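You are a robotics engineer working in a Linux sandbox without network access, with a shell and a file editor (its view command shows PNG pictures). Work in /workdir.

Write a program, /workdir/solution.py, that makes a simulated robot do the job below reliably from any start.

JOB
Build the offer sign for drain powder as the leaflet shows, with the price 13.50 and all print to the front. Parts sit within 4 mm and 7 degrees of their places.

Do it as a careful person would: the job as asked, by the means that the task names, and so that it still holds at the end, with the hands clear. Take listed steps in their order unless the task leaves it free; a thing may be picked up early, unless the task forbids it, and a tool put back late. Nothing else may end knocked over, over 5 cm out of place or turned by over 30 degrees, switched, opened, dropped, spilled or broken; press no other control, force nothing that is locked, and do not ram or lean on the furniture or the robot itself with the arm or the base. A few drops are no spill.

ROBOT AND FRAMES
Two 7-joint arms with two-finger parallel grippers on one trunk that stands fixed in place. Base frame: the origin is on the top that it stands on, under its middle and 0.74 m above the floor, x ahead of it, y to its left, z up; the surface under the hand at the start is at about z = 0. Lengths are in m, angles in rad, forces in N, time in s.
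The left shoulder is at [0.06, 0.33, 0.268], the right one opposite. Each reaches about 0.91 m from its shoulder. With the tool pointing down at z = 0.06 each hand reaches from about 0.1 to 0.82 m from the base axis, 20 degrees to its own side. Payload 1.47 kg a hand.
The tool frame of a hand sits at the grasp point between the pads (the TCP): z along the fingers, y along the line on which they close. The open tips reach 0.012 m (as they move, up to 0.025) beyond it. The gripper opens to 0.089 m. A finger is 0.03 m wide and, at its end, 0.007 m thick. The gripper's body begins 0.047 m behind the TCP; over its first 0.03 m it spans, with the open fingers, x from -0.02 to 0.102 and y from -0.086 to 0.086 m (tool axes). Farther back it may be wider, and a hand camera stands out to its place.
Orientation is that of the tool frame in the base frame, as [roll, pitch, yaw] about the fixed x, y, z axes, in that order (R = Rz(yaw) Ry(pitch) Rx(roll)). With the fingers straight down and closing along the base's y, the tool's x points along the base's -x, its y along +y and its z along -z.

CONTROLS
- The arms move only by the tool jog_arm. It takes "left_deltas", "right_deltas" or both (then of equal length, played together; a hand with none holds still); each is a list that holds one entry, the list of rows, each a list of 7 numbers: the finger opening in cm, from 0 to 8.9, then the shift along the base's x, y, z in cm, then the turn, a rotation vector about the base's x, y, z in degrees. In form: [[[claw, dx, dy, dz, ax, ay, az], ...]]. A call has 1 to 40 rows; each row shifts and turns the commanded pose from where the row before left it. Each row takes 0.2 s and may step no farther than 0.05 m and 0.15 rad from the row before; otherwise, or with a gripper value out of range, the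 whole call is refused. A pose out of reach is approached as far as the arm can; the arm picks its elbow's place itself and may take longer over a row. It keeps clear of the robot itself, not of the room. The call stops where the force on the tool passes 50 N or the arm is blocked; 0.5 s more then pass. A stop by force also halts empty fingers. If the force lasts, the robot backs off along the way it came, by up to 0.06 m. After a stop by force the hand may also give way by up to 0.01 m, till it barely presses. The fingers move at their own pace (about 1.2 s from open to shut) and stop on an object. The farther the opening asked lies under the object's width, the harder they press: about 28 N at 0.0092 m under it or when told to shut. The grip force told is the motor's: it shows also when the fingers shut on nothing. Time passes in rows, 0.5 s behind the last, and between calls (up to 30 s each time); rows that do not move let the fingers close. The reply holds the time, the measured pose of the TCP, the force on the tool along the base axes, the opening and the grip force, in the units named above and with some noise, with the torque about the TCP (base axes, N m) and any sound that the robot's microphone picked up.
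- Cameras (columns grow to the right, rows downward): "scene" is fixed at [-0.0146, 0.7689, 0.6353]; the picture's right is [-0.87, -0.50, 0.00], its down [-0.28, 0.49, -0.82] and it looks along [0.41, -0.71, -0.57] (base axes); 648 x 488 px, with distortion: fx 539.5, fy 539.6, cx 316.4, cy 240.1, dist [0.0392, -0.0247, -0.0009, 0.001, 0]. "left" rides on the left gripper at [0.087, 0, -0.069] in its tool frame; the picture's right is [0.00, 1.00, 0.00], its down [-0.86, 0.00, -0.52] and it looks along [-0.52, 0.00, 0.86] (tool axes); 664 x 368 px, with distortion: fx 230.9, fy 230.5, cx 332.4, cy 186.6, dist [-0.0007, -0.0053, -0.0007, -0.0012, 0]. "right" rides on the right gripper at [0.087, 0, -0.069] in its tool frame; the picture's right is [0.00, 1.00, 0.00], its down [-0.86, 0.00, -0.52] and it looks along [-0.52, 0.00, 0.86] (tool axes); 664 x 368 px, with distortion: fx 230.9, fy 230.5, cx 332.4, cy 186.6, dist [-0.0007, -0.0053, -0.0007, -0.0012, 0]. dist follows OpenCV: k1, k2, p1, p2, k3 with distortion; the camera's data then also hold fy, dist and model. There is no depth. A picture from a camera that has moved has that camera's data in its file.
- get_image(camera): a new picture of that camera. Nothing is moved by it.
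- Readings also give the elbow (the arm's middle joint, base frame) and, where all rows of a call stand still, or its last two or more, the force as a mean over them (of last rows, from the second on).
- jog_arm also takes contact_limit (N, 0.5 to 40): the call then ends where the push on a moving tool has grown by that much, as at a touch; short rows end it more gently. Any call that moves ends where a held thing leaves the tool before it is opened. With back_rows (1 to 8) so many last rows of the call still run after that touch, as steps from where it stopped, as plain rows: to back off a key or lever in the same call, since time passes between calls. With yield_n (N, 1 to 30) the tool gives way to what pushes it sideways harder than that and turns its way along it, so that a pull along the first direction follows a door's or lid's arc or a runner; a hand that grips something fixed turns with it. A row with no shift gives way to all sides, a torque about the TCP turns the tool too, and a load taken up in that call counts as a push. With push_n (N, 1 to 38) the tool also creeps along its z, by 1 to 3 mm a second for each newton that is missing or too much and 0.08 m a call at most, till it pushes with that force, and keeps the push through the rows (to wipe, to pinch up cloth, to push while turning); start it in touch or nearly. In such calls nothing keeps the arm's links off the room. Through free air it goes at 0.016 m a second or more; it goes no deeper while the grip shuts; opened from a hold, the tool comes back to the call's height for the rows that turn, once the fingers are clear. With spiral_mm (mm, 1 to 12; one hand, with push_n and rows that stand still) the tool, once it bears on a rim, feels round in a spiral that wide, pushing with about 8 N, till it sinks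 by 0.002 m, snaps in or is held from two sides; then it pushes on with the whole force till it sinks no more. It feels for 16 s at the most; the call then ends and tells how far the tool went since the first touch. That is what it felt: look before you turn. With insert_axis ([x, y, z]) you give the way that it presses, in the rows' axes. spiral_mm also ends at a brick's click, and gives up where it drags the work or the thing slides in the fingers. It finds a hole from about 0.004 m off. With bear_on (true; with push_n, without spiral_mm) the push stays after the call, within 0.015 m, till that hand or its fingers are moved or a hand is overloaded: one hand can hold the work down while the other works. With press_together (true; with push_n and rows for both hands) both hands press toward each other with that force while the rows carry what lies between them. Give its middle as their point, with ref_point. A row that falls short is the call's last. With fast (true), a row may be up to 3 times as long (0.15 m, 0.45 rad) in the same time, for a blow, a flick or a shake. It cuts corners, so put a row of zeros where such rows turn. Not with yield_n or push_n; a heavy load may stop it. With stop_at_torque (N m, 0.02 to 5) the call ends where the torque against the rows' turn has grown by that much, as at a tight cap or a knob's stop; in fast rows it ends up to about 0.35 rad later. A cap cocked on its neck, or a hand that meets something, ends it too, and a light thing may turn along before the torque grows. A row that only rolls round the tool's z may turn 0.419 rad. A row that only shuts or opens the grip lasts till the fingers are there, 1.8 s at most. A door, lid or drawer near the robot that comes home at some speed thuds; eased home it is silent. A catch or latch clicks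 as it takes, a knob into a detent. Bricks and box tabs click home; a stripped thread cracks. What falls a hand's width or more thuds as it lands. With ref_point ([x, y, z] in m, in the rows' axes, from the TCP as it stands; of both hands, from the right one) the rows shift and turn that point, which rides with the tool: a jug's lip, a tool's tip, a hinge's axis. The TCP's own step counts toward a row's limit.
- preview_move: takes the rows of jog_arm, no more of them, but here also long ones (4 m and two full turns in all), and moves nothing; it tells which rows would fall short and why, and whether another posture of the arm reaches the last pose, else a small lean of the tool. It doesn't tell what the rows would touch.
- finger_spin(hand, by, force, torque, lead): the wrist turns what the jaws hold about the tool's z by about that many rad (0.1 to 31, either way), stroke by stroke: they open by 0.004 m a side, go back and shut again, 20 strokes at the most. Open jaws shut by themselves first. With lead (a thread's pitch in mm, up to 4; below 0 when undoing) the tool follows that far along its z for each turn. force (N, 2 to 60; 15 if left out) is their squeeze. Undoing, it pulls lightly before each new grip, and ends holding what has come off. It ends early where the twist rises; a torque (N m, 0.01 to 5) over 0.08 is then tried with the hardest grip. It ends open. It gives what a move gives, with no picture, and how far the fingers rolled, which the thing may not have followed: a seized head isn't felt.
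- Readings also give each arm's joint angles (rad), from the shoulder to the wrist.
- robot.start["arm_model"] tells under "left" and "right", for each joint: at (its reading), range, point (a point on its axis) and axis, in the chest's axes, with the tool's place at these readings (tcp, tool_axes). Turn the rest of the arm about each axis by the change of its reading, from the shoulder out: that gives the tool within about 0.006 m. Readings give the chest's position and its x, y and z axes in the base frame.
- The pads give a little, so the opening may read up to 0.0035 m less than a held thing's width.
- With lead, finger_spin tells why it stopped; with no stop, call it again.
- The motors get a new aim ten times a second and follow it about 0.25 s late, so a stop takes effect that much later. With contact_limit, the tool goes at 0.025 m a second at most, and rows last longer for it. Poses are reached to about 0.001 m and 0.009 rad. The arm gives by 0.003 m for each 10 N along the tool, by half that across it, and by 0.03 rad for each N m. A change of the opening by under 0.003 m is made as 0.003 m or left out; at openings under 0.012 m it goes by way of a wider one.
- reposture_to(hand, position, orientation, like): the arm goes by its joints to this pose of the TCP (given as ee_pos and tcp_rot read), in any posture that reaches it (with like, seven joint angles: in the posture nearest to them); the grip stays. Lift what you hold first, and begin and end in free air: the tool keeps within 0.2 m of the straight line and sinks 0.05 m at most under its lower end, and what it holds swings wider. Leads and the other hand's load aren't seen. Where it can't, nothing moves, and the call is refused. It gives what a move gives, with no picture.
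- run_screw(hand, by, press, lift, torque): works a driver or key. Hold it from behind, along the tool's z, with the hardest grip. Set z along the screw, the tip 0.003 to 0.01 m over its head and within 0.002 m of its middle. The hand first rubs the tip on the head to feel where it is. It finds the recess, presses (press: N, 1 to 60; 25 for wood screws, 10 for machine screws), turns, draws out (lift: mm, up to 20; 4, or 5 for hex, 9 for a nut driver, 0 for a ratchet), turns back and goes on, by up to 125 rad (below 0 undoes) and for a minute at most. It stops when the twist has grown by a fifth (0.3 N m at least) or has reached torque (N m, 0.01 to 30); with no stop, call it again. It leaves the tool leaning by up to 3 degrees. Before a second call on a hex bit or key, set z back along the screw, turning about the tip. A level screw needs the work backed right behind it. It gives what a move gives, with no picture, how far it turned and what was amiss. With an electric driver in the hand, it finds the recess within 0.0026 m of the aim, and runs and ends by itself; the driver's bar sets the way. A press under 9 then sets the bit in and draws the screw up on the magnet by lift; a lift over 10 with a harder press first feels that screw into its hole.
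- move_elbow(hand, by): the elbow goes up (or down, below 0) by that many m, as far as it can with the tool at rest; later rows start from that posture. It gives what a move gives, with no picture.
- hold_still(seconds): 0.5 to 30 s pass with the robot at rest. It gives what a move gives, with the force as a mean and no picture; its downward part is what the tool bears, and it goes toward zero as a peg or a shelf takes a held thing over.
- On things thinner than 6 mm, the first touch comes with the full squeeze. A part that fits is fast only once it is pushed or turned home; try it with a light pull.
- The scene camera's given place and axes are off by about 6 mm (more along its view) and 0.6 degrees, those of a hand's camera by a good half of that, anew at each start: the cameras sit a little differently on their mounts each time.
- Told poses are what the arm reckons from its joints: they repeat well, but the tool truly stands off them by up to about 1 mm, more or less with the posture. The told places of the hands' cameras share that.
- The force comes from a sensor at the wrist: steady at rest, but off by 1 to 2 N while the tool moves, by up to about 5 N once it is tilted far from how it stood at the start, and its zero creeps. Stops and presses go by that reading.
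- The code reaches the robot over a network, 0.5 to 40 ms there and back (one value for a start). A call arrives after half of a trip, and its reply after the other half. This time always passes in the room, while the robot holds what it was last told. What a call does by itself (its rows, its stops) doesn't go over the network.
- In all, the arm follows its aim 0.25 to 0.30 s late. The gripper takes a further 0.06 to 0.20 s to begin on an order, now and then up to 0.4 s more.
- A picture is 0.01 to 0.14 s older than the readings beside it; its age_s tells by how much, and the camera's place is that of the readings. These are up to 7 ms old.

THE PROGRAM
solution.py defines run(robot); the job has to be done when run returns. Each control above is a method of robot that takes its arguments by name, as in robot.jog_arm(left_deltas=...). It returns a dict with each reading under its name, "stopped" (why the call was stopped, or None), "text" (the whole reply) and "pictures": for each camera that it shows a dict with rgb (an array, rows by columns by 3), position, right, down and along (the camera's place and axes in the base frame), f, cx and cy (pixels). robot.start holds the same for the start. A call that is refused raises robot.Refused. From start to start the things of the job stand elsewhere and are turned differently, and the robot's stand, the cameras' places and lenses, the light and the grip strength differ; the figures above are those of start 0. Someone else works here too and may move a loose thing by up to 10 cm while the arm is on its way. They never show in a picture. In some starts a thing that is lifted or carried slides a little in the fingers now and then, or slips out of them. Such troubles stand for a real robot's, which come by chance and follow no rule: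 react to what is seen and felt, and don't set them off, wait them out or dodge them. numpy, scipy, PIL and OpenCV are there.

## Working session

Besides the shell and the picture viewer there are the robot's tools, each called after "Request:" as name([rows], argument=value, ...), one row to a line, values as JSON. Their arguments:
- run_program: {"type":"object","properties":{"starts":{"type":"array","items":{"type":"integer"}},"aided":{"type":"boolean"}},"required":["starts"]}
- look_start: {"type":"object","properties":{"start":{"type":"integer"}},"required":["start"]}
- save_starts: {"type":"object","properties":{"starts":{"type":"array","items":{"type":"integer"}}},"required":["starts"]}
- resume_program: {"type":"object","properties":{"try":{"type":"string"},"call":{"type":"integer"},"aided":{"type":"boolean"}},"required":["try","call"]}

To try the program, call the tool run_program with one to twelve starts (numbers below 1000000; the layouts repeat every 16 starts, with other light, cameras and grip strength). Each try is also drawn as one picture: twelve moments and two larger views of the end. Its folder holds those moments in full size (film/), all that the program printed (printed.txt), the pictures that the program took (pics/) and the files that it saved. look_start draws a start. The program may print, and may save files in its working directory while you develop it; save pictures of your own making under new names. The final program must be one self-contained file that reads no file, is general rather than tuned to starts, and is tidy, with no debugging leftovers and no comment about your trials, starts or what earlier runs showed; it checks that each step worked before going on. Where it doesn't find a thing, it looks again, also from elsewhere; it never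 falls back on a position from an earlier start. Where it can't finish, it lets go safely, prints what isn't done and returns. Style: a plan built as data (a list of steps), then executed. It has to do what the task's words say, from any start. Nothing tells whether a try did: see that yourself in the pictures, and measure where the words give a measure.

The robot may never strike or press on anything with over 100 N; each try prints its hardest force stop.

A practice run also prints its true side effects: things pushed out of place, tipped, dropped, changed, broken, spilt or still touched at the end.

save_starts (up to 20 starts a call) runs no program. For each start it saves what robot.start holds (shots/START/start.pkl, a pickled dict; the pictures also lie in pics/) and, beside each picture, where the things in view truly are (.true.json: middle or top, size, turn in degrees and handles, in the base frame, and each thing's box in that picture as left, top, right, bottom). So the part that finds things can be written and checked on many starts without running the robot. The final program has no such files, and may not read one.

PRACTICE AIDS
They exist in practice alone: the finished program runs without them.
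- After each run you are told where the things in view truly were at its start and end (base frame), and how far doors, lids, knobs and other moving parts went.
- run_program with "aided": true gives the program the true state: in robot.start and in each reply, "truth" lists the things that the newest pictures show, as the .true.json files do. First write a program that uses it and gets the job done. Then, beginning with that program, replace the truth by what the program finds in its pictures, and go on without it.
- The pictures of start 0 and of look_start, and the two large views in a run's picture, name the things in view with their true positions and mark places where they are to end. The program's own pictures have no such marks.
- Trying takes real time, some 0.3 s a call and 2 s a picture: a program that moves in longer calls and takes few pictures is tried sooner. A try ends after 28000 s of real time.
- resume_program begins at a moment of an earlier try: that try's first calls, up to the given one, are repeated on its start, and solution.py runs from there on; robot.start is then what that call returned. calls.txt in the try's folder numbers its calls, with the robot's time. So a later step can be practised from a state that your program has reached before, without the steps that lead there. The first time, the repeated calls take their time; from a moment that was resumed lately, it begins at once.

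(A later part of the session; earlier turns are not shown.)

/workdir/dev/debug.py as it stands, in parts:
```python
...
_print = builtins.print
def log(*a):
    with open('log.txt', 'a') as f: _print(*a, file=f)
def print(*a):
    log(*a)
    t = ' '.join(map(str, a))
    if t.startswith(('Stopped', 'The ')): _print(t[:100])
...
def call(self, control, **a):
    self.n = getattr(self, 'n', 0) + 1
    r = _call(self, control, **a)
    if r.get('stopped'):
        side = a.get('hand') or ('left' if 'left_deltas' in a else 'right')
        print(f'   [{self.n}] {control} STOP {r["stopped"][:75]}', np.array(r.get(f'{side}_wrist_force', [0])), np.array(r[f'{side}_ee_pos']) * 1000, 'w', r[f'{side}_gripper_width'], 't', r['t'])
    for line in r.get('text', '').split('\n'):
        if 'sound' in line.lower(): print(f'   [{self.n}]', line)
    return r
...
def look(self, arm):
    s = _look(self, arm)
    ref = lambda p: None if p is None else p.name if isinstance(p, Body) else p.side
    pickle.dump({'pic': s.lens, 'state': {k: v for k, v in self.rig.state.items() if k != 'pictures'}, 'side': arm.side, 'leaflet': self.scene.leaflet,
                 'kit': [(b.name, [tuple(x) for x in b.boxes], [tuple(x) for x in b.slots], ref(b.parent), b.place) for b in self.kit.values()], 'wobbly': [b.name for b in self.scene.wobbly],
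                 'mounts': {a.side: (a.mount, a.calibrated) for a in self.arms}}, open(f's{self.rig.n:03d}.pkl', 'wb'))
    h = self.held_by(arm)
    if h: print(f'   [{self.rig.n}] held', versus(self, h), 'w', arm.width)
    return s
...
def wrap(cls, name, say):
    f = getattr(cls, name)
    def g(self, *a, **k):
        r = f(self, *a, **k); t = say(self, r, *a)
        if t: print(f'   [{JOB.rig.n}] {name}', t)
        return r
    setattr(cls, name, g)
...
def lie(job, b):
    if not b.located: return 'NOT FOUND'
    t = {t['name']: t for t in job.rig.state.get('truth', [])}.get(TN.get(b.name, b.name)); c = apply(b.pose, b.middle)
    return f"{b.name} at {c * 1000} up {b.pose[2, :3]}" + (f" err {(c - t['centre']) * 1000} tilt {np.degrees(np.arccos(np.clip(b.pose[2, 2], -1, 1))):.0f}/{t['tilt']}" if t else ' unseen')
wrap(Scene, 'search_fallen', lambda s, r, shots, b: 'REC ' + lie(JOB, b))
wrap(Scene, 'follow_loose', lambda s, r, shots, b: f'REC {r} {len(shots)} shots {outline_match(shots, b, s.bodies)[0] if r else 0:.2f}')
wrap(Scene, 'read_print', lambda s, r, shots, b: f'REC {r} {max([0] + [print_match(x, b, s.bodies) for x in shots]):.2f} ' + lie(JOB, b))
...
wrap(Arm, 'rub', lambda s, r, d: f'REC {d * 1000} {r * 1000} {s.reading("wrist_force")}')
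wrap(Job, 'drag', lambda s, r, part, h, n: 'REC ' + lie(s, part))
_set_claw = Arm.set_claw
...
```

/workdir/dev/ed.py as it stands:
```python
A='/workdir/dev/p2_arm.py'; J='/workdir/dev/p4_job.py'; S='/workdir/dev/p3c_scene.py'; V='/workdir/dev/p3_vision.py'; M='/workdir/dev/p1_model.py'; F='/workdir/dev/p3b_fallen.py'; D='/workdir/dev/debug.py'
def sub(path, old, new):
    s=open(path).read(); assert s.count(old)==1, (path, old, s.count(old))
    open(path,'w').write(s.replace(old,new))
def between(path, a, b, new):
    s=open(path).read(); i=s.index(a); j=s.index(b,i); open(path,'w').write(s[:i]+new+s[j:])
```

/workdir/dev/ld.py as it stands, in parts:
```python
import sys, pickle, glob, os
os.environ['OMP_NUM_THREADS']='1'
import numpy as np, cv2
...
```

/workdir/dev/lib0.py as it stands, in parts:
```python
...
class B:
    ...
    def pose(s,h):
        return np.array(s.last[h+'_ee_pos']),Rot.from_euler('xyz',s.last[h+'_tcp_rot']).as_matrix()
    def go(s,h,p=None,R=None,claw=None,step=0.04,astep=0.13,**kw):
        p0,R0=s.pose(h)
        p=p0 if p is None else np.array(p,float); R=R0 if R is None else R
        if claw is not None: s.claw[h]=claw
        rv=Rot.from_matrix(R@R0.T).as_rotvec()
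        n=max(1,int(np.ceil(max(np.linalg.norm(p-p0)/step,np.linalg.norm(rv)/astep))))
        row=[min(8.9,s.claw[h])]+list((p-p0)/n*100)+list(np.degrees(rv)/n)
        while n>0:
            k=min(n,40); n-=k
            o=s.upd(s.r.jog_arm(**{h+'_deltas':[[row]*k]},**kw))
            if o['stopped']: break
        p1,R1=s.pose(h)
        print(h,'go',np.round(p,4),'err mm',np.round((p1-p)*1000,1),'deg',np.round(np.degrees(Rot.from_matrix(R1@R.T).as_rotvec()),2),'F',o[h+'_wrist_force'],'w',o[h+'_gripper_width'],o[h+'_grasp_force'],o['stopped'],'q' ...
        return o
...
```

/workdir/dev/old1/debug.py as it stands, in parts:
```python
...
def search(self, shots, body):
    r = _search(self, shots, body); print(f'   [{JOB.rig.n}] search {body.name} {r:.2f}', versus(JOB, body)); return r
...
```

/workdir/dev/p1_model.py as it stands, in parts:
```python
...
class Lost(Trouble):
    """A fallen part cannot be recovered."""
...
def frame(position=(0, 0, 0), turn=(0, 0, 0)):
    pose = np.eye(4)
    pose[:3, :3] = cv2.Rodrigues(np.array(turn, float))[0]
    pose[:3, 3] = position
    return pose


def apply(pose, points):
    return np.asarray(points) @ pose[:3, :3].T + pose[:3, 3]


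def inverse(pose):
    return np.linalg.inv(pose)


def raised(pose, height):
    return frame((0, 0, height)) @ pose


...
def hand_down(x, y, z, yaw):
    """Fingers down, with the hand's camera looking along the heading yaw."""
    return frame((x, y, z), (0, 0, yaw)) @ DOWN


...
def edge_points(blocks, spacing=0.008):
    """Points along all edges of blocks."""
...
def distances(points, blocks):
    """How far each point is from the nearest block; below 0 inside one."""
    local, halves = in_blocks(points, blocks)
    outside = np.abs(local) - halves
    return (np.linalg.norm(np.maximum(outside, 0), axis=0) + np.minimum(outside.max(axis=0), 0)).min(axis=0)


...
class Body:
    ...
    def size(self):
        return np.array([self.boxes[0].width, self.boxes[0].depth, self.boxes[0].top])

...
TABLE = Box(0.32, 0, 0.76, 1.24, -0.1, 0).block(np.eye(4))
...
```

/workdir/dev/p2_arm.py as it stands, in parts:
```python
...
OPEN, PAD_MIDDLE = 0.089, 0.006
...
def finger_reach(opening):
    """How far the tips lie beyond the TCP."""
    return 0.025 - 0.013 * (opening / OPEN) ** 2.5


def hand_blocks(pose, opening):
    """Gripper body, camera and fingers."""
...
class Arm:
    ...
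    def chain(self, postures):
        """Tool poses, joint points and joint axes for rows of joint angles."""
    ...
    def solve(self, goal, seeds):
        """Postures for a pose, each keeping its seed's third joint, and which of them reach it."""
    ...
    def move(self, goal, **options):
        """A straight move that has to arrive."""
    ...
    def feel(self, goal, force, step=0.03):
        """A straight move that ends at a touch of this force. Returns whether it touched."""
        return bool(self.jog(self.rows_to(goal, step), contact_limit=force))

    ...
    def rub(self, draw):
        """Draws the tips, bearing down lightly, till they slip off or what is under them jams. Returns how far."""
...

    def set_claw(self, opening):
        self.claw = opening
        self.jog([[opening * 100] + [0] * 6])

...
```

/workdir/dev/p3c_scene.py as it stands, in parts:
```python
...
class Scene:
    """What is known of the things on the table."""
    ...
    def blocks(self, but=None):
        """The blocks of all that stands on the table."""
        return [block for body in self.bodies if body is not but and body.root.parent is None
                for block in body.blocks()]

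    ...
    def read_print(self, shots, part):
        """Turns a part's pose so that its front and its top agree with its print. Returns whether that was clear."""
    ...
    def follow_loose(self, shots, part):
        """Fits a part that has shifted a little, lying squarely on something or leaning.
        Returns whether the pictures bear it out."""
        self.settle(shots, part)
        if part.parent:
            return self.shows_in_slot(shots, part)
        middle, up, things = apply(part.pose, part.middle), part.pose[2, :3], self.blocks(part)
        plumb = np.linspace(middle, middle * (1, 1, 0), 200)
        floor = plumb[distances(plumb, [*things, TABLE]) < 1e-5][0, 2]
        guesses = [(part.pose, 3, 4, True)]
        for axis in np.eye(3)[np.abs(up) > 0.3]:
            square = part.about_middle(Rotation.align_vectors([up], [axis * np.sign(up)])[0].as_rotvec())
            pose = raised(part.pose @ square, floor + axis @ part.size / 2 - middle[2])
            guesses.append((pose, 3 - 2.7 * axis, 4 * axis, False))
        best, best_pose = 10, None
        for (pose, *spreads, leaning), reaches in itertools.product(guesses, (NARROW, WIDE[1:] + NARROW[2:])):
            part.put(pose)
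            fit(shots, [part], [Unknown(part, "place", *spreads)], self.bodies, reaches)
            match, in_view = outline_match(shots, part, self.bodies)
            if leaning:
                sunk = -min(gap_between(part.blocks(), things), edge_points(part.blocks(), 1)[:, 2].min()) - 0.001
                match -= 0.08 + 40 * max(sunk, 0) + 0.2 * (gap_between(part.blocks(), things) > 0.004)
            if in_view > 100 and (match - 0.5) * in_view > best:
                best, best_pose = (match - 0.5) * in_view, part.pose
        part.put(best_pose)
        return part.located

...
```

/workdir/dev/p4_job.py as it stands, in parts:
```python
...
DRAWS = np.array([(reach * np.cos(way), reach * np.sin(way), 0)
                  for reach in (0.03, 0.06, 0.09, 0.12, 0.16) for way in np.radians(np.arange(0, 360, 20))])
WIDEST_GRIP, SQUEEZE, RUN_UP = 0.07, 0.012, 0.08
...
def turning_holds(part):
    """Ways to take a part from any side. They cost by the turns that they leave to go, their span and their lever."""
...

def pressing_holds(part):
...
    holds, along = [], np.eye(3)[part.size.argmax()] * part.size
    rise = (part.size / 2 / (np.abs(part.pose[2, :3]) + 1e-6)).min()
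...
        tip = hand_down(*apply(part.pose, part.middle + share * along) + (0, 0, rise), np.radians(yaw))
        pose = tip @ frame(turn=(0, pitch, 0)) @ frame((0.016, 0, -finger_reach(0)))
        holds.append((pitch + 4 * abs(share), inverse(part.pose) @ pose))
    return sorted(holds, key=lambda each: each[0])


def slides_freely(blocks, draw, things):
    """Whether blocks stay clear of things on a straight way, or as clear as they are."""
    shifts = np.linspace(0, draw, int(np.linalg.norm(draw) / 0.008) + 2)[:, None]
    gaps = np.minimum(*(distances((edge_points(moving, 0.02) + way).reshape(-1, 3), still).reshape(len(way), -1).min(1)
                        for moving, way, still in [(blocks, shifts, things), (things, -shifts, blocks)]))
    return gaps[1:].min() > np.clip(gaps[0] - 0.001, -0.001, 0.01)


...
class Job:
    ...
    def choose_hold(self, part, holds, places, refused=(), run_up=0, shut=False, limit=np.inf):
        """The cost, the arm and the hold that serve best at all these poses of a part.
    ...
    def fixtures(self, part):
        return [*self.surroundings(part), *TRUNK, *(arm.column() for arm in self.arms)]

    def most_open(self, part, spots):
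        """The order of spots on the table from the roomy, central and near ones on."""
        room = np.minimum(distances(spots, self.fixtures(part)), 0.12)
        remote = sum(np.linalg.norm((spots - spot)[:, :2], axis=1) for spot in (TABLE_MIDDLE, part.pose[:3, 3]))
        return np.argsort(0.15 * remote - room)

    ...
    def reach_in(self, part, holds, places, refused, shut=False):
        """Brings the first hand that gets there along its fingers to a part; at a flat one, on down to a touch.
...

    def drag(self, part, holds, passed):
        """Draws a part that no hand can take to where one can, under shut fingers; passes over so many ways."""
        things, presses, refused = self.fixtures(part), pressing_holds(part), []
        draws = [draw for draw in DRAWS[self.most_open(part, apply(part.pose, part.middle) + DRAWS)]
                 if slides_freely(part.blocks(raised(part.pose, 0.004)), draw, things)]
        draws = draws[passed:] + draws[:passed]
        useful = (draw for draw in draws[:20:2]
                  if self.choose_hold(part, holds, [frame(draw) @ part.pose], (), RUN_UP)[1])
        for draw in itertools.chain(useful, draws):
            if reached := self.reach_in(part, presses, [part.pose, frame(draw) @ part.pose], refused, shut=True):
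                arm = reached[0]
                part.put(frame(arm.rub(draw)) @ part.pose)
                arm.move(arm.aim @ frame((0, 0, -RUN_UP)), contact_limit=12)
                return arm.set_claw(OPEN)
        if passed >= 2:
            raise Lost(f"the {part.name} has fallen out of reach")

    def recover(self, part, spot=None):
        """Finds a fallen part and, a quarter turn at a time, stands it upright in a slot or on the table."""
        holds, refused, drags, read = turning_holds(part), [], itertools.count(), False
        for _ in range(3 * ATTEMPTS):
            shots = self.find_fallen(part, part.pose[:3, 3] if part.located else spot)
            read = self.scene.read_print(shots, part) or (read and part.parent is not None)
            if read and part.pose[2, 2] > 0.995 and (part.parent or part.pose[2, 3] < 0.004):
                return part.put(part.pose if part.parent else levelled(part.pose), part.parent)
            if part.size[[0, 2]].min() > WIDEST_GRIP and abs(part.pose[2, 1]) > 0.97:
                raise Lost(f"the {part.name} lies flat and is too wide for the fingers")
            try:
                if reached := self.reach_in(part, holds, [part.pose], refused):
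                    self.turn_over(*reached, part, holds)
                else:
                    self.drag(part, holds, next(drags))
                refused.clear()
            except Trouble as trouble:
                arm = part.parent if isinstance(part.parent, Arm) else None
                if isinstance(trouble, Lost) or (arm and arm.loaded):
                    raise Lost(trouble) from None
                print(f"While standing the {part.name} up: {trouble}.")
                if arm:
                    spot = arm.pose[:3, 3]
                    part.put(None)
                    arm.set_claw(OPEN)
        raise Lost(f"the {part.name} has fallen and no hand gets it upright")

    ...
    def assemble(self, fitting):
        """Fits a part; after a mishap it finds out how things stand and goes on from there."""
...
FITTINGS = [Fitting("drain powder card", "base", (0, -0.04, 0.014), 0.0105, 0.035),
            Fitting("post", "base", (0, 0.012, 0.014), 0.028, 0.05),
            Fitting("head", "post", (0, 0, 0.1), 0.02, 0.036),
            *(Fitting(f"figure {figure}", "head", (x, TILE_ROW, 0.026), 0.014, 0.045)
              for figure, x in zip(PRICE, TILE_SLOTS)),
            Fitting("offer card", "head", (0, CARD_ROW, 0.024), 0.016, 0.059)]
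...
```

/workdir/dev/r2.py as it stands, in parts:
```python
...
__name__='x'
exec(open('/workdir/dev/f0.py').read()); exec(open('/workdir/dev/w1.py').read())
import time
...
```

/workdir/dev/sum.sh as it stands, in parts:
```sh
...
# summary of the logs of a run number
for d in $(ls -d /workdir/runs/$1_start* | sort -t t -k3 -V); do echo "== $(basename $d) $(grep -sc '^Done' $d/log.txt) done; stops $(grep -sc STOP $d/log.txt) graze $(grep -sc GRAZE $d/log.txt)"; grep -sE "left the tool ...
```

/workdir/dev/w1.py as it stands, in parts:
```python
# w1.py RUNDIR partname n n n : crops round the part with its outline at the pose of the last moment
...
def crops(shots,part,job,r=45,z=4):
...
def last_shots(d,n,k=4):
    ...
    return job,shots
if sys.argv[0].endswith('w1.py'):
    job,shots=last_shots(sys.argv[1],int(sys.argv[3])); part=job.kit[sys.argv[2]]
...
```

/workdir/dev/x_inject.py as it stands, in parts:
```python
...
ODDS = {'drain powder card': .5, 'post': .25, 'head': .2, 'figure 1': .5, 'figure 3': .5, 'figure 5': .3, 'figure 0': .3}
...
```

```bash
cd /workdir; grep -h "follow_loose REC True" runs/046_start*/log.txt | awk '{print $NF}' | sort -n | head -12 | tr '\n' ' '; grep -h "\[391\] follow_loose" runs/046_start88/log.txt;  grep -h "\[881\] follow_loose" runs/046_start89/log.txt; grep -h "follow_loose REC True" runs/046_start88/log.txt | tail -3
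cat > /tmp/e.py <<'EOF'
exec(open('/workdir/dev/ed.py').read())
sub(S,"floor = plumb[distances(plumb, [*things, TABLE]) < 1e-5][0, 2]","floor = plumb[distances(plumb, things) < 1e-5, 2].max(initial=0)")
between(J,"def pressing_holds(part):","def slides_freely(",'''def tip_at(spot, yaw, pitch):
    """The tool's pose in which the lowest corner of the shut fingers is at a spot."""
    return hand_down(*spot, yaw) @ frame(turn=(0, pitch, 0)) @ frame((0.016 * np.sign(pitch), 0, -finger_reach(0)))


def pressing_holds(part):
    """Poses of the tool in a lying part's frame, in which the shut fingers bear on its upper side."""
    holds, along = [], np.eye(3)[part.size.argmax()] * part.size
    rise = (part.size / 2 / (np.abs(part.pose[2, :3]) + 1e-6)).min()
    for pitch, share, yaw in itertools.product(np.radians([25, 45, 60]), (0, 0.3, -0.3), range(0, 360, 30)):
        pose = tip_at(apply(part.pose, part.middle + share * along) + (0, 0, rise), np.radians(yaw), pitch)
        holds.append((pitch + 4 * abs(share), inverse(part.pose) @ pose))
    return sorted(holds, key=lambda each: each[0])


def pushing_holds(part, draw, things):
    """The same for shut fingers that stand just behind a part, at its foot or its top, and have a free way."""
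    holds, points = [], edge_points(part.blocks(), 0.004)
    backs = np.arange(0.12, 0, -0.003)[:, None] * draw / np.linalg.norm(draw)
    heights = [(0, points[:, 2].min() + 0.003), (0.5, points[:, 2].max() - 0.003)]
    for pitch, (cost, z), yaw in itertools.product(np.radians([0, 30]), heights, np.radians([90, 270, 0, 180])):
        pose = tip_at((*points.mean(axis=0)[:2], z), np.arctan2(draw[1], draw[0]) + yaw, pitch)
        gaps = distances((points + backs[:, None]).reshape(-1, 3), hand_blocks(pose, 0)).reshape(len(backs), -1).min(1)
        pose = frame(-backs[(gaps < 0.005).argmax() - 1]) @ pose
        if gaps.min() < 0 and slides_freely(hand_blocks(pose, 0), draw, things):
            holds.append((cost + pitch, inverse(part.pose) @ pose))
    return sorted(holds, key=lambda each: each[0])


''')
between(J,"    def drag(self, part, holds, passed):","    def recover(",'''    def shift(self, part, holds, tried):
        """Moves a part that no hand can take toward the open with shut fingers; otherwise than the times tried."""
        things, level = self.fixtures(part), np.abs(part.pose[2, :3]).max() > 0.99
        draws = [draw for draw in DRAWS[self.most_open(part, apply(part.pose, part.middle) + DRAWS)]
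                 if slides_freely(part.blocks(raised(part.pose, 0.004)), draw, things)]
        draws = draws[tried:] + draws[:tried]
        for pressing in (True, False) if level and tried % 2 == 0 else (False, True):
            refused = []
            useful = (draw for draw in draws[:20 * level:2]
                      if self.choose_hold(part, holds, [frame(draw) @ part.pose], (), RUN_UP)[1])
            for draw in itertools.chain(useful, draws):
                touches = pressing_holds(part) if pressing else pushing_holds(part, draw, things)
                if reached := self.reach_in(part, touches, [part.pose, frame(draw) @ part.pose], refused, shut=True):
                    arm = reached[0]
                    if pressing:
                        part.put(frame(arm.rub(draw)) @ part.pose)
                    else:
                        part.put(None)
                        arm.shove(draw)
                    arm.move(arm.aim @ frame((0, 0, -RUN_UP)), contact_limit=12)
                    return arm.set_claw(OPEN)
        if tried >= 2:
            raise Lost(f"the {part.name} has fallen out of reach")

''')
sub(A,'''    def set_claw(self, opening):''','''    def shove(self, draw):
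        """Draws the tips just over what they stand on, till what they push jams, and backs off a little."""
        self.move(raised(self.aim, 0.002))
        self.feel(frame(draw) @ self.aim, 4)
        self.move(frame(-0.004 * draw / np.linalg.norm(draw)) @ self.aim)

    def set_claw(self, opening):''')
sub(J,"holds, refused, drags, read = turning_holds(part), [], itertools.count(), False","holds, refused, shifts, read = turning_holds(part), [], itertools.count(), False")
sub(J,"self.drag(part, holds, next(drags))","self.shift(part, holds, next(shifts))")
sub(J,'''            read = self.scene.read_print(shots, part) or''','''            spot = part.pose[:3, 3]
            read = self.scene.read_print(shots, part) or''')
sub(D,"wrap(Job, 'drag', lambda s, r, part, h, n: 'REC ' + lie(s, part))","wrap(Job, 'shift', lambda s, r, part, h, n: 'REC ' + lie(s, part))\nwrap(Arm, 'shove', lambda s, r, d: f'REC {d * 1000} to {s.pose[:3, 3] * 1000} {s.pose[:3, 2]}')")
sub(J,'''        except Trouble as trouble:
            print(f"Stopped:''','''        except Exception as trouble:  # Whatever has gone wrong, the hands are still to be cleared.
            print(f"Stopped:''')
sub(J,'''        except Trouble as trouble:
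            print(f"The {arm.side} hand''','''        except (Trouble, robot.Refused) as trouble:
            print(f"The {arm.side} hand''')
open(D,'a').write('''
def traced(f):
    def g(*a, **k):
        try: return f(*a, **k)
        except Trouble: raise
        except Exception as e:
            import traceback; log('Stopped CRASH', traceback.format_exc()); raise
    return g
PLAN = [(t, traced(getattr(Job, f.__name__) if hasattr(Job, f.__name__) else f), a) for t, f, a in PLAN]
''')
EOF
python3 /tmp/e.py
cat > dev/mock.py <<'EOF'
# mock.py RUNDIR N part : runs recover+assemble of the dbg(+inject) build on a kinematic mock, vision stubbed; catches crashes only
import sys, os, pickle, glob, subprocess, time
os.environ['OMP_NUM_THREADS']='1'
os.makedirs('/tmp/mock',exist_ok=True)
d,n,name=os.path.abspath(sys.argv[1]),int(sys.argv[2]),sys.argv[3].replace('_',' ')
exec(open('/workdir/dev/w1.py').read().replace("sys.argv[0].endswith('w1.py')","False"))
import re
k=int(re.search(r'\[%d\] follow_loose REC \w+ (\d) shots'%n,open(d+'/log.txt').read()).group(1))
job,shots=last_shots(d,n,k); part=job.kit[name]; print('loose',job.scene.follow_loose(shots,part),job.scene.read_print(shots,part))
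os.chdir('/tmp/mock'); open('log.txt','w')
state=job.rig.state; t0=time.time(); flat=part.pose
class Robot(FakeRobot):
    def put(s,a,p,q=None):
        state[a.side+'_ee_pos']=p[:3,3].tolist(); state[a.side+'_tcp_rot']=Rotation.from_matrix(p[:3,:3]).as_euler('xyz').tolist()
        state[a.side+'_joint angles']=(a.solve(p,[a.joints])[0][0] if q is None else np.array(q)).tolist()
    def jog_arm(s,contact_limit=None,push_n=None,insert_axis=None,**k):
        (key,(rows,)),=k.items(); a=job.rig.arms[key[:-7]]; p=a.pose; stop=None
        for r in np.array(rows):
            assert 0<=r[0]<=8.9 and np.linalg.norm(r[1:4])<=5 and np.linalg.norm(r[4:])<=8.6,r
            p[:3,:3]=frame(turn=np.radians(r[4:]))[:3,:3]@p[:3,:3]; p[:3,3]+=r[1:4]/100
        if contact_limit in (3,4,8) and rows[0][3]<0: p[2,3]+=min(.01,-sum(r[3] for r in rows)/100); stop='touch'
        s.put(a,p); state[a.side+'_gripper_width']=max(r[0]/100,a.span if r[0]/100<a.span else 0)
        return {'stopped':stop,'text':'',**state} | {'stopped':stop}
    def reposture_to(s,hand,position,orientation,like):
        s.put(job.rig.arms[hand],frame(position,Rotation.from_euler('xyz',orientation).as_rotvec()),like); return {**state,'stopped':None,'text':''}
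    def preview_move(s,**k): return {'text':''}
    def get_image(s,camera): return {'pictures':{camera:shots[0].lens}}
job.rig.robot=Robot()
def loose(s,sh,p): return True
def fallen(s,sh,p):
    p.put(frame((.3,.15*np.sign(flat[1,3]),p.size[1]/2),(np.pi/2,0,0)))
Scene.follow_loose=loose; Scene.search_fallen=fallen; Scene.read_print=lambda s,sh,p:True; Scene.follow=lambda s,a,b:True
Scene.shows=lambda s,a,b:True; Scene.has_slid=lambda *a:False; Scene.follow_held=lambda *a:True
def run(robot): pass
exec(open('/workdir/dev/debug.py').read()); exec(open('/workdir/dev/x_inject.py').read()); ODDS={}; job.rng=np.random.default_rng(0)
JOB=job; job.rig.n=0
job.recover(part,part.pose[:3,3]); job.assemble(next(f for f in FITTINGS if f.part==name))
_print(''.join(l[:150].rstrip()+'\n' for l in open('log.txt') if re.search('REC|insert|While|choose',l) and 'follow_loose' not in l),round(time.time()-t0),'s')
EOF
(timeout 550 python3 dev/mock.py runs/046_start89 160 drain_powder_card 2>&1 | tail -22)
```

```text
0.52 0.54 0.64 0.70 0.73 0.75 0.80 0.81 0.83 0.86 0.86 0.86    [391] follow_loose REC True 4 shots 0.52
   [881] follow_loose REC True 4 shots 0.64
   [1208] follow_loose REC True 4 shots 0.91
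   [1297] follow_loose REC True 4 shots 0.93
   [1351] follow_loose REC True 4 shots 0.54
loose True True
   [21] read_print REC True 0.68 drain powder card at [392.8 -53.8   9.4] up [ 0.  -0.9  0.3] err [-1.2  0.2  0.4] tilt 70/71
   [42] shove REC [68.9 57.9  0. ] to [405.8 -42.8  44. ] [ 0.  0. -1.]
   [44] shift REC NOT FOUND
   [66] search_fallen REC drain powder card at [ 300.  -176.     1.5] up [0. 1. 0.] err [ -94.  -122.    -7.5] tilt 90/71
   [85] read_print REC True 0.00 drain powder card at [ 300.  -176.     1.5] up [0. 1. 0.] err [ -94.  -122.    -7.5] tilt 90/71
   [104] turn_over REC left w52 pitch 45 left 1
   [107] free_slots REC [('card', -34, 0), ('base', -26, 0)] of 2
   [115] insert True [ 0.  0. -0.] t 269.2
   [140] read_print REC True 0.00 drain powder card at [ 385.4 -178.6   59.9] up [-1.  0. -0.] err [  -8.6 -124.6   50.9] tilt 90/71
   [148] turn_over REC right w3 pitch 45 left 0
   [151] free_slots REC [('card', -60, 1), ('base', 0, 1), ('card', -60, 1)] of 4
   [161] insert True [ 0. -0. -0.] t 269.2
   [183] read_print REC True 0.00 drain powder card at [ 385.4 -178.6   35.9] up [ 0. -0.  1.] err [  -8.6 -124.6   26.9] tilt 0/71
   [183] choose_hold drain powder card right shift 0 pitch 0 x -1
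   [211] insert True [ 0. -0. -0.] t 269.2
 13 s
```

```bash
cd /workdir; ls; ls dev; ls runs | tail -20; du -sh runs; wc -l dev/p*.py; cat dev/build.sh
```

```text
a.png
b.png
data
dev
m0.png
m1.png
pics
runs
shots
solution.py
start0
tab.py
build.sh
debug.py
ed.py
errs.py
f0.py
f1.py
f1.sh
f2.py
f3.py
f4.py
f5.py
f5.sh
f6.py
fin.py
g1.py
g2.py
g3.py
g4.py
g5.py
g6.py
g7.py
h1.py
h2.py
h3.py
h4.py
h5.py
heads.txt
hv.py
hv2.py
hv3.py
hv4.py
hv5.py
hv6.py
k1.py
k2.py
k3.py
k4.py
k5.py
kin0.py
l1.py
l2.py
l3.py
ld.py
lib0.py
m_base.npy
m_lbase.npy
mock.py
mont.py
off.py
old1
old2
old3
old4
old5
old6
one.sh
p1_model.py
p2_arm.py
p3_vision.py
p3b_fallen.py
p3c_scene.py
p4_job.py
probe2.py
r1.py
r2.py
rec.sh
resume.py
slides.py
sum.sh
t1.py
t2.py
t3.py
t4.py
t5.py
v1.py
v2.py
v3.py
v4.py
v5.py
vis0.py
w1.py
x_drop.py
x_grip.py
x_hand.py
x_inject.py
044_start74
044_start75
044_start76
044_start77
044_start78
044_start79
044_start80
044_start81
044_start82
045_start75
046_start83
046_start84
046_start85
046_start86
046_start87
046_start88
046_start89
046_start90
046_start91
046_start92
4.1G	runs
   247 dev/p1_model.py
   291 dev/p2_arm.py
   386 dev/p3_vision.py
   120 dev/p3b_fallen.py
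   269 dev/p3c_scene.py
   752 dev/p4_job.py
   497 dev/probe2.py
  2562 total
#!/bin/bash
cd /workdir
cat dev/p1_model.py dev/p2_arm.py dev/p3_vision.py dev/p3b_fallen.py dev/p3c_scene.py dev/p4_job.py > solution.py
if [ "$1" = dbg ]; then cat dev/debug.py >> solution.py; fi
python3 -c "import ast;ast.parse(open('solution.py').read())" && wc -l solution.py
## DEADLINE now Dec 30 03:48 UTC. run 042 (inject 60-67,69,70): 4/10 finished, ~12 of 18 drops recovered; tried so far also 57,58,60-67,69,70
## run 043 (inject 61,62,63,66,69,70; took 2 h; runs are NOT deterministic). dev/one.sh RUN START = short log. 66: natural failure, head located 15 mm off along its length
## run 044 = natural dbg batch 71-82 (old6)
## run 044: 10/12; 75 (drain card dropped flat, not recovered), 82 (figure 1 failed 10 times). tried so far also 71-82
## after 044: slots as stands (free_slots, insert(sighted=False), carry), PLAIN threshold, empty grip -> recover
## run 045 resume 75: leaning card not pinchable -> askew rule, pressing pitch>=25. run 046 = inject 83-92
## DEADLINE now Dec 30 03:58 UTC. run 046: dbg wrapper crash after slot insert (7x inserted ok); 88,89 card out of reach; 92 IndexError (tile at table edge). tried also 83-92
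```

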